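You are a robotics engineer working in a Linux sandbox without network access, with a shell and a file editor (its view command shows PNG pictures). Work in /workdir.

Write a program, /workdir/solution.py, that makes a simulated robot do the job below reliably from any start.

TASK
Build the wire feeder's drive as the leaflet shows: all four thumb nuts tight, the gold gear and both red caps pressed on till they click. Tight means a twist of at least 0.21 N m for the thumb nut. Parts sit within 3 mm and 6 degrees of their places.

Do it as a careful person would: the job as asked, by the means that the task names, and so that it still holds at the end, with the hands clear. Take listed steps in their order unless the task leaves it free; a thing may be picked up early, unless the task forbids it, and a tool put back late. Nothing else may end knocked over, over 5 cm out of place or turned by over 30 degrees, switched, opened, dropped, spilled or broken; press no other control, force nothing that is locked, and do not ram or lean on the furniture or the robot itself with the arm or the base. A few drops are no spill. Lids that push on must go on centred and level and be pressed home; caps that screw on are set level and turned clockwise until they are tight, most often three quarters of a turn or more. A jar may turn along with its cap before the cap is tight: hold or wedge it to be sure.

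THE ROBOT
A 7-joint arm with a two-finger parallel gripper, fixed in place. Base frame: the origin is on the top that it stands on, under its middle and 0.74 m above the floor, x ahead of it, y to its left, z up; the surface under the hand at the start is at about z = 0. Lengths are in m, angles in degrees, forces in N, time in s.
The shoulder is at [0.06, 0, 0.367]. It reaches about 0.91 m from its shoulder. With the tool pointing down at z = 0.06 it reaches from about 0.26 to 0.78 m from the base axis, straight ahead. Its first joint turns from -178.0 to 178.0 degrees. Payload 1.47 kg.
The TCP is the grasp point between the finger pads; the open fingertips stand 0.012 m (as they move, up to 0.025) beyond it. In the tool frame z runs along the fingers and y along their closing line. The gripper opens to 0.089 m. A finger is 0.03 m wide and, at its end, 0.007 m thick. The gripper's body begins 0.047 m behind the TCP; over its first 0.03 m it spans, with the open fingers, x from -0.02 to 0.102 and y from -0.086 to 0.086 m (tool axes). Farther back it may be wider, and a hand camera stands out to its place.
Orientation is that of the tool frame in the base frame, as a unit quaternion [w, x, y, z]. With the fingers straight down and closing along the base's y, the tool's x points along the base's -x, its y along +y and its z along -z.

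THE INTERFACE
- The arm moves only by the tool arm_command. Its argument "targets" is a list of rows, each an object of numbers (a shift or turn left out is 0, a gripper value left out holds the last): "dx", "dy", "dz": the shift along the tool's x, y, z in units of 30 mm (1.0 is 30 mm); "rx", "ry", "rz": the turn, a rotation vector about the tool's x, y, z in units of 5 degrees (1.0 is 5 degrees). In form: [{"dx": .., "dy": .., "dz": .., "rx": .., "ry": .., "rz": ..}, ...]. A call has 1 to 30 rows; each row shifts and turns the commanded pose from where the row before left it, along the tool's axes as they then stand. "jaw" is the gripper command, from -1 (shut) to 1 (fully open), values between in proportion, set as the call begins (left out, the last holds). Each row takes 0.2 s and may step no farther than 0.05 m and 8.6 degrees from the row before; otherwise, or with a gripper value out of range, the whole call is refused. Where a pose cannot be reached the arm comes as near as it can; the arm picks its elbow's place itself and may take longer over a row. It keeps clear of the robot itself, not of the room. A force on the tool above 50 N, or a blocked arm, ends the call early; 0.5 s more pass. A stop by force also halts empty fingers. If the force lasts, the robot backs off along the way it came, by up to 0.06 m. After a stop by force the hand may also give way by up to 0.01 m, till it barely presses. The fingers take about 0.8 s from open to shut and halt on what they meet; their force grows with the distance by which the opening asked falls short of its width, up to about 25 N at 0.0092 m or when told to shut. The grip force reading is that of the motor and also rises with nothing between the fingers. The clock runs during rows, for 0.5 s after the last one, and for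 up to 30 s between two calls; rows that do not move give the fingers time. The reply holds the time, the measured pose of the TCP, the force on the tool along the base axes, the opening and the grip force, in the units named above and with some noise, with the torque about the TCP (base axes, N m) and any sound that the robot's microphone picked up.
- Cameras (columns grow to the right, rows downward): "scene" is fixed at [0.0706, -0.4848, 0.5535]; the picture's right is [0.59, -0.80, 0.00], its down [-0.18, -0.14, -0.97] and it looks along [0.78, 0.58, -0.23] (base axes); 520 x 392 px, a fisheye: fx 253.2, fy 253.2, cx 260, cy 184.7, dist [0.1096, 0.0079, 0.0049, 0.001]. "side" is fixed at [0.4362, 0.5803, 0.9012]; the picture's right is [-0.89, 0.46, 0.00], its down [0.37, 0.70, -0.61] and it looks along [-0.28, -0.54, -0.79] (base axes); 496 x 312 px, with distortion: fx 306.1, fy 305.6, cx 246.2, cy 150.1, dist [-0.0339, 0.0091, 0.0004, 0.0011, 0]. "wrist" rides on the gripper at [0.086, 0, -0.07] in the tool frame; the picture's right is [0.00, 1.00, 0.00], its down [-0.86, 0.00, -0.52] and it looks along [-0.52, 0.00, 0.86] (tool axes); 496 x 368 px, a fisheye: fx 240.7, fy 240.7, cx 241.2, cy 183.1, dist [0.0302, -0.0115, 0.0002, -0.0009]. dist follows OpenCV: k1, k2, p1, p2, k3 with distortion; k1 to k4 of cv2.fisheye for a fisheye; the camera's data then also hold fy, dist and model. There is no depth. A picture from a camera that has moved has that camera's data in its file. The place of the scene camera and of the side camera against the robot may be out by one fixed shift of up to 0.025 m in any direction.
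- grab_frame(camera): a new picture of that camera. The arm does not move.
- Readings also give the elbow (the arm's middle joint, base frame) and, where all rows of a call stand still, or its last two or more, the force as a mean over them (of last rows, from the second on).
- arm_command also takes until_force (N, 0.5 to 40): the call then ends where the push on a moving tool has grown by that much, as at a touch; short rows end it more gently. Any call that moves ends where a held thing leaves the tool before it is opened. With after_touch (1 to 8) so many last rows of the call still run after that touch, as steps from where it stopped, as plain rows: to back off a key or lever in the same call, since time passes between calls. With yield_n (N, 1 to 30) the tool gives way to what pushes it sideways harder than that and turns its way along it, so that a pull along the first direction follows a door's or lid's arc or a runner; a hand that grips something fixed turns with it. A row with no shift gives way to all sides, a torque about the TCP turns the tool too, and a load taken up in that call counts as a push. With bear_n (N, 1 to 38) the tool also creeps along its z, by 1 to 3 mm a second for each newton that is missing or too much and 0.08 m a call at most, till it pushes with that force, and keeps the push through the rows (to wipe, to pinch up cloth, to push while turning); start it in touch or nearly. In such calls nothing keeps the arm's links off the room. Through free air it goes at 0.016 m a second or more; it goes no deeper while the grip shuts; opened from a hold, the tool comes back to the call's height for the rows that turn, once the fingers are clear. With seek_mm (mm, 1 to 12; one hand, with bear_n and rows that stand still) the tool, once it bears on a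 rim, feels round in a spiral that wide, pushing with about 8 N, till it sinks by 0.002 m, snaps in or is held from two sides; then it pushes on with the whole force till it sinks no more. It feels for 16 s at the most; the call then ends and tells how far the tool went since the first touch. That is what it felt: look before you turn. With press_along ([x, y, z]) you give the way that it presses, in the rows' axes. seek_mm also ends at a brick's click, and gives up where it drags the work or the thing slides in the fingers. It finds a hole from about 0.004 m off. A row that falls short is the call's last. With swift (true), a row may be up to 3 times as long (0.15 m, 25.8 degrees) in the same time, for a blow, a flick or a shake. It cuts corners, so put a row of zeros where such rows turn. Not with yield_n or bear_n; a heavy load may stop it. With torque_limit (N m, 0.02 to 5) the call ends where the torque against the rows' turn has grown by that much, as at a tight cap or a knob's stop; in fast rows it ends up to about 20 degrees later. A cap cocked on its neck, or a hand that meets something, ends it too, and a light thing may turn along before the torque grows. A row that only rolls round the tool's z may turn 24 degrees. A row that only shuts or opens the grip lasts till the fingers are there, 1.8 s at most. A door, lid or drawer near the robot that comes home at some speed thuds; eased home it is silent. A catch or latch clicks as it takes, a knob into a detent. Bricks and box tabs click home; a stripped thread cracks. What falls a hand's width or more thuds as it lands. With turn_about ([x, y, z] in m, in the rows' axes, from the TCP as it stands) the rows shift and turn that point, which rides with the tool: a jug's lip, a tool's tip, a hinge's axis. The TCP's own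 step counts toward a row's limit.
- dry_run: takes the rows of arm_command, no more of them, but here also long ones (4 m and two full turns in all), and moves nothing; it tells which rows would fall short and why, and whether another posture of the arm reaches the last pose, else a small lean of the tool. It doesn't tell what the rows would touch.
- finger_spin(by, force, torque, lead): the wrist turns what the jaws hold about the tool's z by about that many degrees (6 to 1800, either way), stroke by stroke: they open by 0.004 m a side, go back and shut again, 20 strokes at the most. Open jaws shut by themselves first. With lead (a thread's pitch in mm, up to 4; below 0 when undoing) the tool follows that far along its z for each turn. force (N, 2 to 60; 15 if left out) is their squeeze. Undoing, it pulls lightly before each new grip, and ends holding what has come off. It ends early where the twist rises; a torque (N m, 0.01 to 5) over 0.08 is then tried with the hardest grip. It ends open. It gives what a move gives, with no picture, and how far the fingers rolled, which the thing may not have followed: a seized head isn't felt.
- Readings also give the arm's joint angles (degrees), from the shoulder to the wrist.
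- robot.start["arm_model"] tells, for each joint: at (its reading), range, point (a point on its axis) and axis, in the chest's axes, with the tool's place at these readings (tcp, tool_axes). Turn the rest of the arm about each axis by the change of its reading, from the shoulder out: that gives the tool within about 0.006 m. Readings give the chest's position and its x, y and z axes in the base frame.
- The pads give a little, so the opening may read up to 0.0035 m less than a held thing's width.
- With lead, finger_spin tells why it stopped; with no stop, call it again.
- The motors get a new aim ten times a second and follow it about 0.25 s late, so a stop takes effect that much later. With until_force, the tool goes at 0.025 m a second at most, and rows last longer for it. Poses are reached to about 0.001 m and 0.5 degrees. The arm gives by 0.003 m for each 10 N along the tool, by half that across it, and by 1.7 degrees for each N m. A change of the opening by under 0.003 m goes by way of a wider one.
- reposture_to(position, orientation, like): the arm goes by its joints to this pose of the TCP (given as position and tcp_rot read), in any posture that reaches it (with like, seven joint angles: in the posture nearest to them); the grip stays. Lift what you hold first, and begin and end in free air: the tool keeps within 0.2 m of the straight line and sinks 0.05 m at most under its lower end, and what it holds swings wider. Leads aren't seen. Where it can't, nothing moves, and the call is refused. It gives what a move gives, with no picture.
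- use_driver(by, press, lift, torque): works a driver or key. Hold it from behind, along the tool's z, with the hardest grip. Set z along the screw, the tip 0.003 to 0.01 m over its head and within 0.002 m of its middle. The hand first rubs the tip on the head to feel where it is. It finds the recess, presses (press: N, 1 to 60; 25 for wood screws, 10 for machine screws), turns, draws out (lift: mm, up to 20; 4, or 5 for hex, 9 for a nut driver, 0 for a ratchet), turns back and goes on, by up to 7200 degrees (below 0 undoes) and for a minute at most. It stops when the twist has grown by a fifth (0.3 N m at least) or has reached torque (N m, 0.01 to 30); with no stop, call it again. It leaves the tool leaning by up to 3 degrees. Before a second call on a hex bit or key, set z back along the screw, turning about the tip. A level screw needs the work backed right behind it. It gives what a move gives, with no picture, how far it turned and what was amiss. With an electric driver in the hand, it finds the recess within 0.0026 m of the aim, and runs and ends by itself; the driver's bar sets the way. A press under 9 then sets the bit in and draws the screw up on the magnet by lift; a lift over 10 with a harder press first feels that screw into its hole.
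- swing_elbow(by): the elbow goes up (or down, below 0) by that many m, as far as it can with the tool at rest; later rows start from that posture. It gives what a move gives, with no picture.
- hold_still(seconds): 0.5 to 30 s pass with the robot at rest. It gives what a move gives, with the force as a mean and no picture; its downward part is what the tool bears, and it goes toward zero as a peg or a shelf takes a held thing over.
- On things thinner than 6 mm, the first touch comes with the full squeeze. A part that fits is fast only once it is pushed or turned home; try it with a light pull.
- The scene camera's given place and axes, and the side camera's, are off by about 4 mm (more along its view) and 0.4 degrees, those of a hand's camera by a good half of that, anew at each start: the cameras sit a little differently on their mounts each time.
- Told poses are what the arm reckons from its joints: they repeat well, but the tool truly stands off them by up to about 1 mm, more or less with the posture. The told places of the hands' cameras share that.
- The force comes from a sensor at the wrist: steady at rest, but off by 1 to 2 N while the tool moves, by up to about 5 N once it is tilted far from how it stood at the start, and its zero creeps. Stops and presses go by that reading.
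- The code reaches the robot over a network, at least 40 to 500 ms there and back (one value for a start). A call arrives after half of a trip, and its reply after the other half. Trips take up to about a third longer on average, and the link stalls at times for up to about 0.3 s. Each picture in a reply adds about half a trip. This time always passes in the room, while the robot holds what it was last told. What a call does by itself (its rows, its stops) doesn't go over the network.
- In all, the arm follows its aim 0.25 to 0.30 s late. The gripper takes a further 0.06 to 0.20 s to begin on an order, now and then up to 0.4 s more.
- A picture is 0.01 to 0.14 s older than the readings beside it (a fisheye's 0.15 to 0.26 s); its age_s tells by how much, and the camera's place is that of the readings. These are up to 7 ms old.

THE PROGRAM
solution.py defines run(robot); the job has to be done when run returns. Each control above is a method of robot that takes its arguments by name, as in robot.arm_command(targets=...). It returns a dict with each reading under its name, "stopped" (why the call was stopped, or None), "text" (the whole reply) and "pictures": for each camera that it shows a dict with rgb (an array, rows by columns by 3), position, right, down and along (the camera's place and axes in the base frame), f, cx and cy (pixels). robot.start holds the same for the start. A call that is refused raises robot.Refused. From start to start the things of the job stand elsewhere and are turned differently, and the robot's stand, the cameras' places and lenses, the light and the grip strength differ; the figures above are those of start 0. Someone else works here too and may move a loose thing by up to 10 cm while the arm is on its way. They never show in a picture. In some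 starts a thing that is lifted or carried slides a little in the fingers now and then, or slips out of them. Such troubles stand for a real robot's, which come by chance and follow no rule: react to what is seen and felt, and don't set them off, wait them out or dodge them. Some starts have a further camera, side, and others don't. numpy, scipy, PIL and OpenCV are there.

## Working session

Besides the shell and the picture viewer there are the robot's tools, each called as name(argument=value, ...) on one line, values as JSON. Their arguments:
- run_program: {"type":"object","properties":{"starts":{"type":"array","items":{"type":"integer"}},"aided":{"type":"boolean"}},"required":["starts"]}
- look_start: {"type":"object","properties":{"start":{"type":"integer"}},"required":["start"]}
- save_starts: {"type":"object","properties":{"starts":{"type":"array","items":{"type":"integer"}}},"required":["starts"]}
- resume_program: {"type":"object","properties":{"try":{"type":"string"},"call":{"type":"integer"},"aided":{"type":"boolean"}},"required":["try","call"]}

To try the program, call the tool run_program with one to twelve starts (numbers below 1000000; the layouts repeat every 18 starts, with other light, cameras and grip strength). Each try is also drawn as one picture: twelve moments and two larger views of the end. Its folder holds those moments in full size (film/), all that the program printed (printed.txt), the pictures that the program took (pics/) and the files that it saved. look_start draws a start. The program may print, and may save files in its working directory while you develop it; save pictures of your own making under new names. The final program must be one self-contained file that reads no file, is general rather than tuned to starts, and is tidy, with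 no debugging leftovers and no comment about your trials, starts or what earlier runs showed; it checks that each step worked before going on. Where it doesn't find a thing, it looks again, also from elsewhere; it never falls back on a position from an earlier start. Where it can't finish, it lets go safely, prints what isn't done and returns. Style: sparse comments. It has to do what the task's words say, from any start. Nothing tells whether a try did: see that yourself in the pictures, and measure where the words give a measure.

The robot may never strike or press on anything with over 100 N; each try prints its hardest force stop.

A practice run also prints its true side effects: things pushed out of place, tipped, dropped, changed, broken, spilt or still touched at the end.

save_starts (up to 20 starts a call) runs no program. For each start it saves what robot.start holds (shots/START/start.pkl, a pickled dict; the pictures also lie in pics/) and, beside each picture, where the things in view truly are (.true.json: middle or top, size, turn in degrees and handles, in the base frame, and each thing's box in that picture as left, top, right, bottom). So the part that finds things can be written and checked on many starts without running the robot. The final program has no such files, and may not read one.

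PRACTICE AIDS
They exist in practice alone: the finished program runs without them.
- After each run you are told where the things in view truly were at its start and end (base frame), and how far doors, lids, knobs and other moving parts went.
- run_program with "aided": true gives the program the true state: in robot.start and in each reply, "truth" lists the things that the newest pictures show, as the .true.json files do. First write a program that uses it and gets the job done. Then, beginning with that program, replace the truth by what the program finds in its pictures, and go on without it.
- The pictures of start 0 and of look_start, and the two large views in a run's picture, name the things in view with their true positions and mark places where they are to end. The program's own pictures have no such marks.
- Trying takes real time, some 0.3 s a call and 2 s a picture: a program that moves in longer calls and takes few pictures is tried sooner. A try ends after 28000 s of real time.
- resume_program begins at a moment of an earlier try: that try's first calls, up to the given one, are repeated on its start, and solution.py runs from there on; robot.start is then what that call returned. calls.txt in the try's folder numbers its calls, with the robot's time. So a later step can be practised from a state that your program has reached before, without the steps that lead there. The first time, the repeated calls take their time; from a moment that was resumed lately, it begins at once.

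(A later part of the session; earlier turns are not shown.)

```bash
cd /workdir && wc -l src/*.py && cat src/a_geometry.py src/b_parts.py src/c_body.py
```

```text
  196 src/a_geometry.py
   98 src/b_parts.py
  139 src/c_body.py
  161 src/d_view.py
   94 src/e_scene.py
  191 src/f_find.py
  215 src/g_arm.py
   91 src/h_grip.py
  381 src/i_job.py
 1566 total
"""Builds the wire feeder's drive. Lengths are in mm, angles in degrees, poses are 4x4 matrices."""
from dataclasses import dataclass, replace
from functools import cached_property, lru_cache
from heapq import heappop, heappush
from itertools import islice, product

import cv2
import numpy as np
from scipy.ndimage import maximum_filter1d
from scipy.spatial.transform import Rotation


# ---------------------------------------------------------------- geometry

def shift(x=0.0, y=0.0, z=0.0):
    pose = np.eye(4)
    pose[:3, 3] = x, y, z
    return pose


def turn(x=0.0, y=0.0, z=0.0):
    pose = np.eye(4)
    pose[:3, :3] = cv2.Rodrigues(np.radians([x, y, z]))[0]
    return pose


def rotvec(pose):
    return Rotation.from_matrix(pose[:3, :3]).as_rotvec(degrees=True)


def apply(pose, points):
    return np.asarray(points, float) @ pose[:3, :3].T + pose[:3, 3]


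def norm(vectors):
    return np.sqrt(np.square(vectors).sum(-1))


def wrap(angle):
    return (angle + 180) % 360 - 180


def atan(y, x):
    return np.degrees(np.arctan2(y, x))


def ramp(value, low, high):
    return np.clip((value - low) / (high - low), 0, 1)


def heading(pose):
    return atan(pose[1, 0], pose[0, 0])


def lean(pose):
    return np.degrees(np.arccos(np.clip(pose[2, 2], -1, 1)))


inv = np.linalg.inv
DOWN = turn(x=180)


def tool_pose(point, yaw, tilt=0.0):
    """The camera stands toward yaw from the TCP; a positive tilt lowers it."""
    return shift(*point) @ turn(z=yaw) @ turn(y=tilt) @ DOWN


def segment(a, b, step):
    length = norm(b - a)
    count = int(round(length / step))
    along = (np.arange(count)[:, None] + 0.5) / max(count, 1)
    return np.hstack([a + (b - a) * along, np.tile((b - a) / max(length, 1e-9), (count, 1))])


class Shape:
    """A union of boxes and rods, each a (pose, half sizes, is rod) triple."""

    def __init__(self, solids=()):
        self.solids = list(solids)
        self.rims = {}

    def __add__(self, other):
        return Shape(self.solids + other.solids)

    def at(self, pose):
        return Shape((pose @ own, half, is_rod) for own, half, is_rod in self.solids)

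    def grown(self, margin):
        return Shape((own, half + margin, is_rod) for own, half, is_rod in self.solids)

    def near(self, point, radius):
        return Shape(s for s, d in zip(self.solids, self.distances([point])[:, 0]) if d < radius)

    @cached_property
    def core(self):
        return self.grown(-0.2)

    @cached_property
    def arrays(self):
        return (np.array([s[0] for s in self.solids]).reshape(-1, 4, 4),
                np.array([s[1] for s in self.solids]).reshape(-1, 1, 3),
                np.array([s[2] for s in self.solids], bool).reshape(-1, 1))

    @cached_property
    def corners(self):
        angles = np.radians(np.arange(0, 360, 15))
        ring = np.array([(np.cos(a), np.sin(a), z) for a in angles for z in (-1, 1)])
        cube = np.array(list(product((-1, 1), repeat=3)))
        return [apply(own, (ring if is_rod else cube) * half) for own, half, is_rod in self.solids]

    def local(self, points):
        poses = self.arrays[0]
        return (np.asarray(points, float)[None] - poses[:, None, :3, 3]) @ poses[:, :3, :3]

    def distances(self, points):
        _, half, is_rod = self.arrays
        local = self.local(points)
        over = np.abs(local) - half
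        x = np.where(is_rod, np.hypot(local[..., 0], local[..., 1]) - half[..., 0], over[..., 0])
        y, z = np.where(is_rod, -1e3, over[..., 1]), over[..., 2]
        outside = np.sqrt(np.maximum(x, 0) ** 2 + np.maximum(y, 0) ** 2 + np.maximum(z, 0) ** 2)
        return outside + np.minimum(np.maximum(np.maximum(x, y), z), 0)

    def distance(self, points):
        return self.distances(points).min(0, initial=1e3)

    def depths(self, eye, points):
        """For each solid, the share of the way from the eye to each point at which it is met, or 9."""
        _, half, is_rod = self.arrays
        start = self.local([eye])
        way = self.local(points) - start + 1e-9
        a, b = (-half - start) / way, (half - start) / way
        enter, leave = np.minimum(a, b).max(2), np.maximum(a, b).min(2)
        square = (way[..., :2] ** 2).sum(2)
        middle = -(way[..., :2] * start[..., :2]).sum(2) / square
        chord = np.sqrt(np.maximum(middle ** 2 - ((start[..., :2] ** 2).sum(2) - half[..., 0] ** 2) / square, 0))
        enter = np.where(is_rod, np.maximum(enter, middle - chord), enter)
        leave = np.where(is_rod, np.minimum(leave, middle + chord), leave)
        return np.where((enter <= leave) & (leave > 0) & ((chord > 0) | ~is_rod), enter, 9)

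    @cached_property
    def is_bore(self):
        return self.arrays[1][:, 0, 2] <= 0

    def hides(self, eye, points):
        return (self.depths(eye, points)[~self.is_bore] < 1).any(0)

    def paint(self, eye, points):
        """Layers from which its looks can be mixed: the silhouette, the bore, the normals, the last solid."""
        depths = self.depths(eye, points)
        bores, solids = depths[self.is_bore], depths[~self.is_bore]
        depth = solids.min(0)
        spots = eye + (points - eye) * depth[:, None]
        normals = [(self.distance(spots + d) - self.distance(spots - d)) / 0.2 for d in 0.1 * np.eye(3)]
        whole = (depth < 9) & ((bores < 9).sum(0) < 2)
        body = whole & (bores > depth + 1e-4).all(0)
        return np.array([whole, whole & ~body, *body * np.vstack([normals, solids[-1] == depth])], np.float32)

    def edges(self, step, eye=None):
        """Rows of point and tangent along all rims and, seen from eye, along the rods' flanks."""
        if step not in self.rims:
            rows = [np.zeros((0, 6))]
            for (own, half, is_rod), corners in zip(self.solids, self.corners):
                if is_rod:
                    a = np.linspace(0, 2 * np.pi, max(12, int(2 * np.pi * half[0] / step)), endpoint=False)
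                    for z in {-half[2], half[2]}:
                        ring = apply(own, np.c_[half[0] * np.cos(a), half[0] * np.sin(a), z + 0 * a])
                        rows.append(np.hstack([ring, np.c_[-np.sin(a), np.cos(a)] @ own[:3, :2].T]))
                else:
                    rows += [segment(corners[i], corners[i + k], step)
                             for i in range(8) for k in (1, 2, 4) if not i & k]
            self.rims[step] = np.vstack(rows)
        rows = [self.rims[step]]
        for own, half, is_rod in self.solids:
            if is_rod and eye is not None and half[2] > step / 2:
                x, y, _ = (eye - own[:3, 3]) @ own[:3, :3]
                for a in np.arctan2(y, x) + np.arccos(half[0] / max(np.hypot(x, y), half[0])) * np.array([1, -1]):
                    rows.append(segment(*apply(own, half * [(np.cos(a), np.sin(a), z) for z in (-1, 1)]), step))
        return np.vstack(rows)


def box(x0, x1, y0, y1, z0, z1):
    low, high = np.array([x0, y0, z0], float), np.array([x1, y1, z1], float)
    return Shape([(shift(*(low + high) / 2), np.abs(high - low) / 2, False)])


def rod(radius, z0, z1, x=0.0, y=0.0):
    return Shape([(shift(x, y, (z0 + z1) / 2), np.array([radius, radius, (z1 - z0) / 2]), True)])


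def bore(radius, z0, z1):
    return rod(radius, z0, z0) + rod(radius, z1, z1)


def union(shapes):
    return sum(shapes, Shape())


# ---------------------------------------------------------------- the kit

@dataclass(eq=False)
class Kind:
    """A kind of part. Its origin is the foot of its bore or body, and it is gripped along its y."""
    name: str
    colour: str
    shape: Shape
    width: float
    tips: float             # height of the fingertips over the foot, when gripped
    travel: float           # how far it sinks from the first touch to its seat
    period: int = 0         # the turn after which it looks the same, 0 if round
    tipped: tuple = ()      # rotation vectors of the other ways in which it can lie
    offset: float = 0.0     # where along its x it is gripped

    @cached_property
    def corners(self):
        return np.vstack(self.shape.corners)

    @cached_property
    def middle(self):
        return (self.corners.min(0) + self.corners.max(0)) / 2

    def resting(self, rotation):
        """The pose with that rotation which touches z = 0 and has its middle over the origin."""
        x, y, _ = apply(rotation, self.middle)
        return shift(-x, -y, -apply(rotation, self.corners)[:, 2].min()) @ rotation


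@dataclass(eq=False)
class Thing:
    kind: Kind
    pose: np.ndarray
    score: float = 1.0
    lead: float = 0.0       # by how much the pictures so far favour it over other readings

    @property
    def shape(self):
        return self.kind.shape.at(self.pose)

    @property
    def middle(self):
        return apply(self.pose, self.kind.middle)

    @property
    def corners(self):
        return apply(self.pose, self.kind.corners)

    def matches(self, other):
        return (self.kind is other.kind and self.pose[:3, 2] @ other.pose[:3, 2] > 0.95
                and self.shape.distance(other.corners).max() < 7)


GUIDE = box(-12, 12, -7, 7, 0, 39.5) + (rod(4.4, 12, 18) + rod(3, 18, 24)).at(shift(z=32) @ turn(y=90))
ON_SIDE, OTHER_SIDE, ON_BACK, ON_NOSE, ON_HEAD = (90, 0, 0), (-90, 0, 0), (0, -90, 0), (0, 68, 0), (180, 0, 0)
OUTLET = Kind("outlet guide", "yellow", GUIDE, 14, 22, 8, 360, (ON_SIDE, OTHER_SIDE, ON_BACK, ON_NOSE))
INLET = Kind("inlet guide", "blue", GUIDE, 14, 22, 8, 360, (ON_SIDE, OTHER_SIDE, ON_BACK, ON_NOSE))
MIDDLE = Kind("middle guide", "black", box(-10, 10, -7, 7, 0, 39.5), 14, 22, 8, 180, (ON_SIDE, ON_BACK))
DRIVE_GEAR = Kind("drive gear", "yellow", rod(19.7, 0, 12) + rod(9.9, 12, 24) + bore(5.4, 0, 24),
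                  20, 14, 20, 0, ((120, 0, 0), ON_SIDE, ON_HEAD))
ROLL_GEAR = Kind("roll gear", "white", rod(19.7, 0, 12) + rod(16, 12, 16) + rod(11, 16, 28) + bore(5.3, 0, 28),
                 22, 18, 42, 0, ((119, 0, 0), ON_SIDE, ON_HEAD))
ARM = Kind("pressure arm", "green", box(-11, 63, -10, 10, 0, 16) + rod(5, 16, 38, 54) + bore(5.4, 0, 16),
           20, 4, 30, 360, (ON_SIDE, OTHER_SIDE, (0, -160, 0)), offset=4)
GROOVED_ROLL = Kind("grooved roll", "steel", rod(19.5, 0, 12) + bore(11.3, 0, 12), 39, 2.5, 26, 0, (ON_SIDE,))
NUT = Kind("thumb nut", "yellow", rod(14.2, 4.5, 17) + rod(8.5, 0, 4.5) + bore(4.3, 0, 17),
           29, 3.5, 14, 0, ((38, 0, 0), ON_SIDE, ON_HEAD))
PRESSURE_ROLL = Kind("pressure roll", "black", rod(19.5, 0, 12) + bore(5.4, 0, 12),
                     39, 2.5, 22, 0, (ON_SIDE,), offset=6)
CAP = Kind("red cap", "red", rod(8.8, 0, 13.2) + rod(7.2, 13.2, 15.4) + rod(5, 0, 0),
           18, 3.5, 10, 0, (ON_SIDE, ON_HEAD))
KINDS = (OUTLET, INLET, MIDDLE, DRIVE_GEAR, ROLL_GEAR, ARM, GROOVED_ROLL, NUT, PRESSURE_ROLL, CAP)

# The plate's origin is the top of its middle pocket; x runs with the wire, y toward the motor.
PLATE_HEIGHT = 46
POCKETS = union(box(x - half, x + half, -7.5, 7.5, 0, 0) for x, half in ((-78, 12.5), (0, 10.5), (78, 12.5)))
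STUDS = rod(5, 0, 20, 0, -41.3) + union(
    rod(5, 0, 28, 34 * s, -20) + rod(4, 28, 42, 34 * s, -20) + rod(5, 0, 16, 84 * s, 40) + rod(4, 16, 30, 84 * s, 40)
    + rod(3, 0, 11, 48.3 * s, 40.5) + rod(3, 0, 11, 58.3 * s, 15.25) for s in (-1, 1))
PLATE = box(-104.8, 104.8, -71.7, 61.7, 0, 0) + POCKETS + STUDS
HOUSING = (box(-105, 105, -72, 62, -12, 0) + box(-92, 92, -60, 50, -PLATE_HEIGHT, -12)
           + box(-114, 114, -12, 12, -PLATE_HEIGHT, 8 - PLATE_HEIGHT)
           + rod(21, 50, 126).at(shift(z=-24) @ turn(x=-90)))
LEAFLET = box(-212, 212, 0, 2, 0, 308).at(turn(x=-28))
LEAFLET_PROP = box(-212, 212, 60, 280, 0, 110)

STEPS = (
    [(OUTLET, shift(78, 0, -8) @ turn(z=180)), (MIDDLE, shift(0, 0, -8)), (INLET, shift(-78, 0, -8)),
     (DRIVE_GEAR, shift(0, -41.3, 0))]
    + [(ROLL_GEAR, shift(34 * s, -20, 0)) for s in (-1, 1)]
    + [(ARM, shift(84 * s, 40, 0) @ turn(z=atan(-20, -50 * s))) for s in (-1, 1)]
    + [(GROOVED_ROLL, shift(34 * s, -20, 16)) for s in (-1, 1)]
    + [(NUT, shift(34 * s, -20, 28)) for s in (-1, 1)]
    + [(NUT, shift(84 * s, 40, 16)) for s in (-1, 1)]
    + [(PRESSURE_ROLL, shift(34 * s, 20, 16)) for s in (-1, 1)]
    + [(CAP, shift(34 * s, 20, 28)) for s in (-1, 1)])


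# ---------------------------------------------------------------- the robot's body

OPEN, ALOFT = 88.8, 205
SHOULDER, CAMERA = np.array([60.0, 0, 367]), np.array([86.0, 0, -70])
AXES = np.eye(3)[[2, 1, 2, 1, 2, 1, 2]]
LINKS = np.array([[0, 0, 0], [0, 0, 0], [52.5, 0, 293], [-77.5, 0, 342.5], [0, 0, 0], [-76, 0, 246.8], [0, 0, 0]])
LIMITS = np.array([[-168, 168], [-110, 112], [-168, 168], [44, 179], [-168, 168], [-92, 170], [-168, 168.0]])
RANGES = {0: (255, 999), 1: (0, 480), -1: (200, 480)}   # how far from the first joint each side is used
STAND = (box(-150, 141, -128, 215, 70, 104) + rod(116, 0, 70) + rod(66, 104, 430, 60)
         + rod(40, 104, 1000, -105, 175))


def tip(gap):
    """How far the fingertips stand beyond the TCP."""
    return np.sqrt(55 ** 2 - (35.465 - (OPEN - gap) / 2) ** 2) - 30.04


def gripper(gap):
    end, inner = tip(gap), gap / 2
    finger = (box(-15, 15, inner, inner + 7.3, end - 17, end) + box(-15, 15, inner, inner + 12.5, end - 40, end - 17)
              + box(-16, 16, inner, inner + 20, end - 54, end - 40)
              + box(-18, 18, inner + 2, inner + 43, -80, end - 54))
    return finger + finger.at(turn(z=180)) + box(-27, 27, -56, 56, -90, -47)


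@lru_cache
def hand_points(gap):
    """Points on the hand's surface, in the tool frame."""
    fingers = gripper(gap)
    rest = (rod(44, -150, -90) + rod(44, -200, -150) + box(-62, -30, -25, 25, -135, -90)
            + box(72, 116, -22, 22, -107, -63) + box(35, 90, -15, 15, -135, -95))
    points = fingers.edges(4)[:, :3]
    return np.vstack([points[points[:, 2] > tip(gap) - 41], fingers.edges(14)[:, :3], *fingers.corners,
                      rest.edges(20)[:, :3], *rest.corners[2:]])


def room(poses, gap, obstacles, load=None):
    """The least distance of the hand and its load from the obstacles, less an allowance for all but the fingers."""
    points = hand_points(round(gap))
    allowance = 6 * ramp(tip(gap) - points[:, 2], 30, 70)
    if load:
        carried = load.shape.edges(8)[:, :3]
        points, allowance = np.vstack([points, carried]), np.r_[allowance, np.full(len(carried), 2)]
    return min((obstacles.near(pose[:3, 3], 230).distance(apply(pose, points)) - allowance).min() for pose in poses)


def azimuth(point):
    return atan(point[1] - SHOULDER[1], point[0] - SHOULDER[0])


def radius(point):
    return norm(point[:2] - SHOULDER[:2])


def polar(bearing, distance, height, twist=0.0, roll=0.0, tilt=0.0):
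    """A tool pose round the first joint; at twist 0 the camera stands outward."""
    return (shift(*SHOULDER[:2]) @ turn(z=bearing) @ shift(distance, 0, height)
            @ turn(roll, tilt) @ turn(z=twist) @ DOWN)


def unpolar(pose):
    bearing = azimuth(pose[:3, 3])
    local = turn(z=-bearing) @ pose @ DOWN
    axis = np.array([-local[1, 2], local[0, 2]])
    leaning = axis / max(norm(axis), 1e-9) * atan(norm(axis), local[2, 2])
    return np.array([bearing, radius(pose[:3, 3]), pose[2, 3], heading(turn(*-leaning) @ local), *leaning])


def sweep(*corners):
    """Polar coordinates, one row of the arm apart, that lead from the first corner through the others."""
    way = []
    for start, end in zip(corners, corners[1:]):
        change = end - start
        length = norm(change[:3] * [np.radians(max(start[1], end[1])), 1, 1])
        leaning = np.radians(max(norm(start[4:]), norm(end[4:])))
        turning = np.hypot(change[0] + change[3], norm(change[4:]) + leaning * abs(change[0]))
        way += list(np.linspace(start, end, 1 + int(np.ceil(max(length / 46, turning / 7.5) - 1e-3)))[1:])
    return way


def chain(joints):
    """The tool's pose, and each joint's place and axis."""
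    pose, places, axes = shift(*SHOULDER), [], []
    for angle, axis, link in zip(joints, AXES, LINKS):
        places.append(pose[:3, 3])
        axes.append(pose[:3, :3] @ axis)
        pose = pose @ turn(*angle * axis) @ shift(*link)
    return pose @ turn(z=180), np.array(places), np.array(axes)


def track(joints, poses):
    """The joint angles with which the arm would follow the poses, or None where it can't."""
    path = [np.array(joints, float)]
    for goal in poses:
        joints = path[-1]
        for _ in range(20):
            pose, places, axes = chain(joints)
            error = np.r_[(goal - pose)[:3, 3] / 300, cv2.Rodrigues(goal[:3, :3] @ pose[:3, :3].T)[0][:, 0]]
            if norm(error) < 0.003:
                break
            jacobian = np.hstack([np.cross(axes, pose[:3, 3] - places) / 300, axes])
            change = np.degrees(jacobian @ np.linalg.solve(jacobian.T @ jacobian + 2e-4 * np.eye(6), error))
            joints = joints + change / max(1, np.abs(change).max() / 20)
        low, high = np.minimum(LIMITS[:, 0], path[0] - 2), np.maximum(LIMITS[:, 1], path[0] + 2)
        if norm(error) >= 0.003 or (joints < low).any() or (joints > high).any():
            return None
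        path.append(joints)
    return path


def gate(side, bearing, twist=0.0):
    """The pose and joints at which the arm takes up a posture.

    Side 0 has the elbow up. Sides 1 and -1 have it to the left or right, with the wrist
    turned over, which reaches close to the stand.
    """
    if side:
        pose = polar(bearing, 330, 255, twist)
        joints = [bearing + 66 * side, 63, -103 * side, 129, -119 * side, -82, 116 * side - twist]
    else:
        pose, joints = polar(bearing, 270, ALOFT, twist), [bearing, -26, 0, 165, 0, 41, -twist]
    path = track(np.clip(joints, *LIMITS.T), [pose])
    return pose, path and path[-1]


def strain(side, joints):
    """Above zero where the joints have strayed from a side's posture."""
    if side:
        return max(abs(joints[4] + 95 * side) - 47, joints[5] + 20, 15 - joints[1])
    return abs(joints[4]) - 75


def arm_room(joints, obstacles):
    """The least distance of the arm's links from the obstacles."""
    _, places, _ = chain(joints)
    elbow, wrist = places[3], places[4]
    return obstacles.distance(np.vstack([np.linspace(elbow, wrist, 6), 0.3 * SHOULDER + 0.7 * elbow])).min() - 58
```

```bash
cd /workdir && cat src/g_arm.py src/h_grip.py
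```

```text
# ---------------------------------------------------------------- moving the arm

class Trouble(Exception):
    """A step went wrong; another try may mend it."""


def row(step):
    values = np.r_[step[:3, 3] / 30, rotvec(step) / 5].round(5)
    return dict(zip(("dx", "dy", "dz", "rx", "ry", "rz"), values.tolist()))


def close_to(pose, other, distance, angle):
    error = inv(pose) @ other
    return norm(error[:3, 3]) < distance and norm(rotvec(error)) < angle


def raised(pose, height):
    return shift(z=max(0, height - pose[2, 3])) @ pose


def line(start, end, step=45.0):
    change = inv(start) @ end
    count = int(max(norm(change[:3, 3]) / step, norm(rotvec(change)) / 7.5)) + 1
    return [start @ shift(*change[:3, 3] * i / count) @ turn(*rotvec(change) * i / count) for i in range(1, count + 1)]


def between(start, end, share):
    """Joint angles on the way from one posture to another, with the tool kept aloft."""
    joints = start + min(1, share) * (end - start)
    pose, places, axes = chain(joints)
    rise = np.cross(axes, pose[:3, 3] - places)[:, 2] * (0, 1, 0, 1, 0, 0, 0)
    return joints + np.degrees(rise * max(0, ALOFT - pose[2, 3]) / (rise @ rise))


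class Arm:
    """The robot, with the pose that its rows start from and the part that it holds."""

    def __init__(self, robot):
        self.robot, self.mount = robot, np.eye(4)
        self.obstacles, self.ground, self.dead_ends = STAND, Shape(), []
        self.load, self.width, self.clicked = None, 0.0, False
        self.read(robot.start)

    @property
    def side(self):
        return next((side for side in (1, -1) if strain(side, self.joints) < 10), 0)

    def read(self, reply, aim=None):
        w, x, y, z = reply["tcp_rot"]
        self.pose = self.aim = shift(*1000 * np.array(reply["position"]))
        self.pose[:3, :3] = Rotation.from_quat([x, y, z, w]).as_matrix()
        self.joints, self.gap = np.array(reply["joint angles"], float), 1000 * reply["finger_gap"]
        self.twist, self.stopped = reply["wrist_torque"][2], reply.get("stopped")
        self.clicked |= any(sound in str(reply.get("heard")) for sound in ("snap", "click"))
        if aim is not None and close_to(self.pose, aim, 2, 1):
            error = inv(self.pose) @ aim
            self.aim = self.pose @ shift(*0.8 * error[:3, 3]) @ turn(*0.8 * rotvec(error))
        if self.load and self.gap < self.width - 5:
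            raise Trouble(f"the {self.load.kind.name} slipped out of the fingers")

    def follow(self, poses, gap=None, **options):
        """Runs through the poses and tells whether it got to the last."""
        if gap is not None:
            options["jaw"] = float(np.clip(2 * gap / OPEN - 1, -1, 1))
        for first in range(0, len(poses), 30):
            batch = poses[first:first + 30]
            rows = [row(inv(a) @ b) for a, b in zip([self.aim] + batch, batch)]
            self.read(self.robot.arm_command(targets=rows, **options), batch[-1])
            if self.stopped or not close_to(self.pose, batch[-1], 6, 3):
                return False
        return True

    def travel(self, poses, gap=None):
        if not self.follow(poses, gap):
            self.dead_ends.append((self.side, poses[-1]))
            raise Trouble("the arm fell short of its aim")

    def move(self, goal, gap=None):
        self.travel(line(self.aim, goal), gap)

    def feel(self, goal, force=5, gap=None):
        """Moves gently toward the goal and tells whether it touched something."""
        self.follow([self.aim] * 2 * (gap is not None) + line(self.aim, goal, 10), gap, until_force=force)
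        return bool(self.stopped)

    def press(self, force, rows=3, **options):
        self.follow([self.aim] * rows, bear_n=force, **options)

    def grip(self, gap):
        self.follow([self.aim], gap)

    def look(self):
        self.read(self.robot.hold_still(seconds=0.5))
        return View(self.robot.grab_frame(camera="wrist")["pictures"]["wrist"], self.pose, self.gap, self.mount)

    def swing(self, joints):
        """Goes by the joints, in hops that get shorter where the robot refuses one."""
        start, done = self.joints, 0
        hop = 1.001 / (1 + np.abs(joints - start)[:6].max() // 42)
        while done < 1:
            stop = between(start, joints, done + hop)
            pose = chain(stop)[0]
            x, y, z, w = Rotation.from_matrix(pose[:3, :3]).as_quat().tolist()
            try:
                self.read(self.robot.reposture_to(position=(pose[:3, 3] / 1000).tolist(), orientation=[w, x, y, z],
                                                  like=stop.tolist()), pose)
            except self.robot.Refused:
                if (hop := 0.7 * hop) < 0.02:
                    raise
                continue
            if np.abs(self.joints - stop).max() > 40:
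                raise Trouble("the arm didn't take up its posture")
            done += hop

    def postures(self, side, joints, poses):
        """The joints along the poses, if the arm can follow them clear of the obstacles, keeping to a given side."""
        nearest, farthest = RANGES.get(side, (0, 999))
        if not nearest < radius(apply(poses[-1], (0, 0, -120))) < farthest:
            return None
        path = track(joints, poses)
        if not path or min(arm_room(q, self.obstacles) for q in path[:0:-2]) < 0:
            return None
        if side is not None and max(strain(side, q) for q in path) > max(0, strain(side, joints) + 3):
            return None
        return path

    def reaches(self, pose):
        end = unpolar(pose)
        for side in (0, -1, 1):
            start, joints = gate(side, end[0])
            poses = [polar(*where) for where in np.linspace(unpolar(start), end, 6)]
            if joints is not None and self.postures(side, joints, poses):
                return True
        return False

    def leg(self, side, pose, joints, goals, gap):
        """Poses that lead to the first goal, as low as is safe, if the arm can go on to the other goals."""
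        if any(side == other and close_to(goals[0], end, 20, 15) for other, end in self.dead_ends):
            return None
        start, end = unpolar(pose), unpolar(goals[0])
        end[3] = start[3] + joints[6] - wrap(start[3] + joints[6] - end[3])
        everything = self.obstacles + self.ground
        least = min(0, room([pose, goals[0]], gap, self.obstacles, self.load) - 1)
        for lane in (0, 300, 350):
            detour = [np.array([where[0], lane, where[2], where[3], 0, 0]) for where in (start, end) if lane]
            way = np.array([start] + sweep(start, *detour, end))
            if not self.postures(side, joints, [polar(*where) for where in way[::3]] + goals):
                continue
            for where in way:
                while (free := room([polar(*where)], gap, everything, self.load)) < 11 and where[2] < 260:
                    where[2] += 16 - free
            way[:, 2] = maximum_filter1d(way[:, 2], 3)
            poses = [polar(*where) for where in sweep(start, *way, end)] or goals[:1]
            if room(poses, gap, self.obstacles, self.load) > least and self.postures(side, joints, poses + goals):
                return poses
        return None

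    def can_swing(self, start, end, gap):
        """Whether the arm may go from one set of joint angles to another."""
        path = [start] + [between(start, end, share) for share in np.linspace(0.1, 1, 10)]
        return (room([chain(joints)[0] for joints in path], gap, self.obstacles.grown(15) + self.ground, self.load) > 0
                and min(arm_room(joints, self.obstacles) for joints in path) > 0)

    def route(self, goals, gap):
        """A way to the goals: rows, the gates to pass by the joints, and rows again."""
        if direct := self.leg(self.side, self.aim, self.joints, goals, gap):
            return direct, [], []
        here, there = unpolar(self.aim), unpolar(goals[0])
        exits = [self.leg(None, self.aim, self.joints, [pose], gap)
                 for pose in (raised(self.aim, ALOFT), polar(here[0], 320, ALOFT, here[3]), raised(self.aim, 140))]
        likely = 1 if there[3] > 45 else -1
        bearings = sorted(range(-80, 81, 20), key=lambda b: (b - here[0]) ** 2 + (b - there[0]) ** 2)
        for side, bearing in product((0, likely, -likely), bearings):
            sides = [side] if side == self.side else list(dict.fromkeys((self.side, 0, side)))
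            gates = [(s, *gate(s, bearing, np.clip(there[3], -45, 45))) for s in sides]
            stops = [joints for _, _, joints in gates]
            if any(joints is None for joints in stops) or not (last := self.leg(*gates[-1], goals, gap)):
                continue
            if all(self.can_swing(a, b, gap) for a, b in zip(stops, stops[1:])):
                for first in [self.leg(self.side, self.aim, self.joints, [gates[0][1]], gap)] + exits:
                    if first and self.can_swing(track(self.joints, first)[-1], stops[0], gap):
                        return first, gates, last
        return None

    def go(self, goal, gap=None, then=()):
        """Travels to the goal, in a posture that also reaches the poses in then."""
        while not (route := self.route([goal, *then], gap or self.gap)):
            higher = shift(z=40) @ self.aim
            if higher[2, 3] > 200 or room([higher], self.gap, self.obstacles) < 0 or not self.follow([higher]):
                raise Trouble("the arm found no way")
        first, gates, last = route
        self.travel(first, gap)
        for _, pose, joints in gates:
            if np.abs(self.joints - joints).max() > 15 or not close_to(self.aim, pose, 3, 1):
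                self.swing(joints)
        self.travel(last)

    def roll_room(self, direction):
        """How far the hand can roll about its own axis; positive is clockwise from above."""
        joints, angle = self.joints, 0
        while abs(angle) < 360:
            pose = self.pose @ turn(z=angle + 10 * direction)
            path = self.postures(self.side, joints, [pose])
            if not path or strain(self.side, path[-1]) > 0 or room([pose], self.gap, self.obstacles) < 12:
                break
            joints, angle = path[-1], angle + 10 * direction
        return angle

    def roll(self, angle, gap, sink=0.0, step=23.5, **options):
        """Sets the fingers, sinks, and then rolls the hand."""
        count = int(np.ceil(abs(angle) / step))
        lowered = self.aim @ shift(z=sink)
        self.follow([self.aim] * 3 + [lowered @ turn(z=a) for a in np.linspace(0, angle, count + 1)], gap, **options)


# ---------------------------------------------------------------- grips

APPROACH = 50
NARROW, RELEASE, WIDE = 4, 6, 12    # how much wider than a part the fingers stand


@dataclass
class Grip:
    tool: np.ndarray            # the tool's pose as it shuts
    held: np.ndarray            # the part's pose in the tool
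    width: float
    cost: float
    seat: np.ndarray = None     # the part's pose on the plate; None if it has to be set down and gripped anew
    opening: float = 0.0

    def __lt__(self, other):
        return self.cost < other.cost

    @property
    def before(self):
        return self.tool @ shift(z=-APPROACH)


def spun(thing):
    return [thing.pose @ turn(z=angle) for angle in range(0, 360, thing.kind.period or 10)]


def holds(kind):
    """The part's poses in the tool with which it can be fitted."""
    return [inv(shift(kind.offset, 0, kind.tips + tip(kind.width)) @ turn(z=flip) @ DOWN)
            for flip in ((0, 180) if kind.offset or kind.period == 360 else (0,))]


def fitting_grips(thing, seats):
    if lean(thing.pose) < 10:
        for seat, pose in product(seats, spun(thing)):
            yield Grip(pose @ inv(seat.held), seat.held, seat.width, seat.cost, seat.seat)


def landing(kind, held):
    """What it costs to set a held part down, upright or else on its side, and the tool's tilt for that."""
    tilts = np.arange(-62, 41, 2)
    x, y, z = -np.outer(held[0, :3], np.sin(np.radians(tilts))) - np.outer(held[2, :3], np.cos(np.radians(tilts)))
    off_upright = atan(np.hypot(x, y), z)
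    off_side = atan(np.hypot(x, z), np.abs(y)) if kind.period else off_upright - 90
    costs = np.minimum((3 * off_upright / kind.width) ** 2, 24 + (3 * off_side / kind.width) ** 2) + tilts ** 2 / 500
    return costs.min(), tilts[costs.argmin()]


def pinches(thing):
    """The level lines along which a part can be pinched: their frame, the width, points of touch, what sticks out."""
    for solid in thing.shape.solids:
        own, half, is_rod = solid
        rest = Shape(other for other in thing.shape.solids if other is not solid).edges(2)[:, :3]
        for way in [turn(z=angle) for angle in range(0, 360, 18 if is_rod else 90)] + [turn(x=90), turn(x=-90)]:
            x, y, z = (own @ way)[:3, 1]
            size = np.abs(half @ way[:3, :3])
            if is_rod:
                size = half * (0, 1, 1) if way[2, 2] > 0.5 else size * (0.7, 1, 0.7)
            if half.min() > 5 and abs(z) < 0.15:
                face = size * np.array(list(product(np.linspace(-1, 1, 13), [0], np.linspace(-1, 1, 13))))
                yield tool_pose(own[:3, 3], atan(y, x) + 90), 2 * size[1], apply(own @ way, face), rest


def regrips(thing):
    """Grips for bringing a part into the open or standing it up."""
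    corners = thing.corners

    def grounded(tips, width):
        lowest = apply(tips, list(product((-15, 15), (-width / 2 - 13, width / 2 + 13), [0])))[:, 2].min()
        return tips @ shift(z=max(0, corners[:, 2].min() + 1.5 - lowest) / tips[2, 2])

    for (level, width, face, rest), tilt in product(pinches(thing), (-60, -50, -30, -15, 0, 15, 30, 40)):
        centred, options = level @ turn(y=-tilt) @ shift(z=10), []
        cost, later = landing(thing.kind, inv(centred) @ thing.pose)
        up = tool_pose((0, 0, 0), 0, later)[2, :3]
        for aside in range(-20, 21, 4):
            local = inv(grounded(centred @ shift(aside), width))
            touch, snag = apply(local, face), apply(local, rest)
            touch = touch[(np.abs(touch[:, 0]) < 12.5) & (touch[:, 2] < -1.5)]
            snag = (np.abs(snag[:, 0]) < 17) & (np.abs(snag[:, 1]) > width / 2 + 0.5) & (snag[:, 2] < 1.5)
            if len(touch) and (span := norm(np.ptp(touch, axis=0))) > 4 and not snag.any():
                drop = max(0, (apply(local, corners) @ up).min() + 15 * abs(up[0]))
                options.append((40 / span + drop / 3 + (touch[:, 0].mean() / 7) ** 2, aside))
        rolls = (0, -8, 8) + (-16, 16, -24, 24) * int(width < 30)
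        for (flaw, aside), roll in product(sorted(options)[:1 if tilt else 5], rolls):
            tips = grounded(centred @ shift(aside) @ turn(x=roll), width)
            yield Grip(tips @ shift(z=-tip(width)), inv(tips @ turn(x=-roll) @ shift(z=-tip(width))) @ thing.pose,
                       width, cost + flaw + tilt ** 2 / 500 + abs(roll) / 3 + abs(width - 25) / 15)
```

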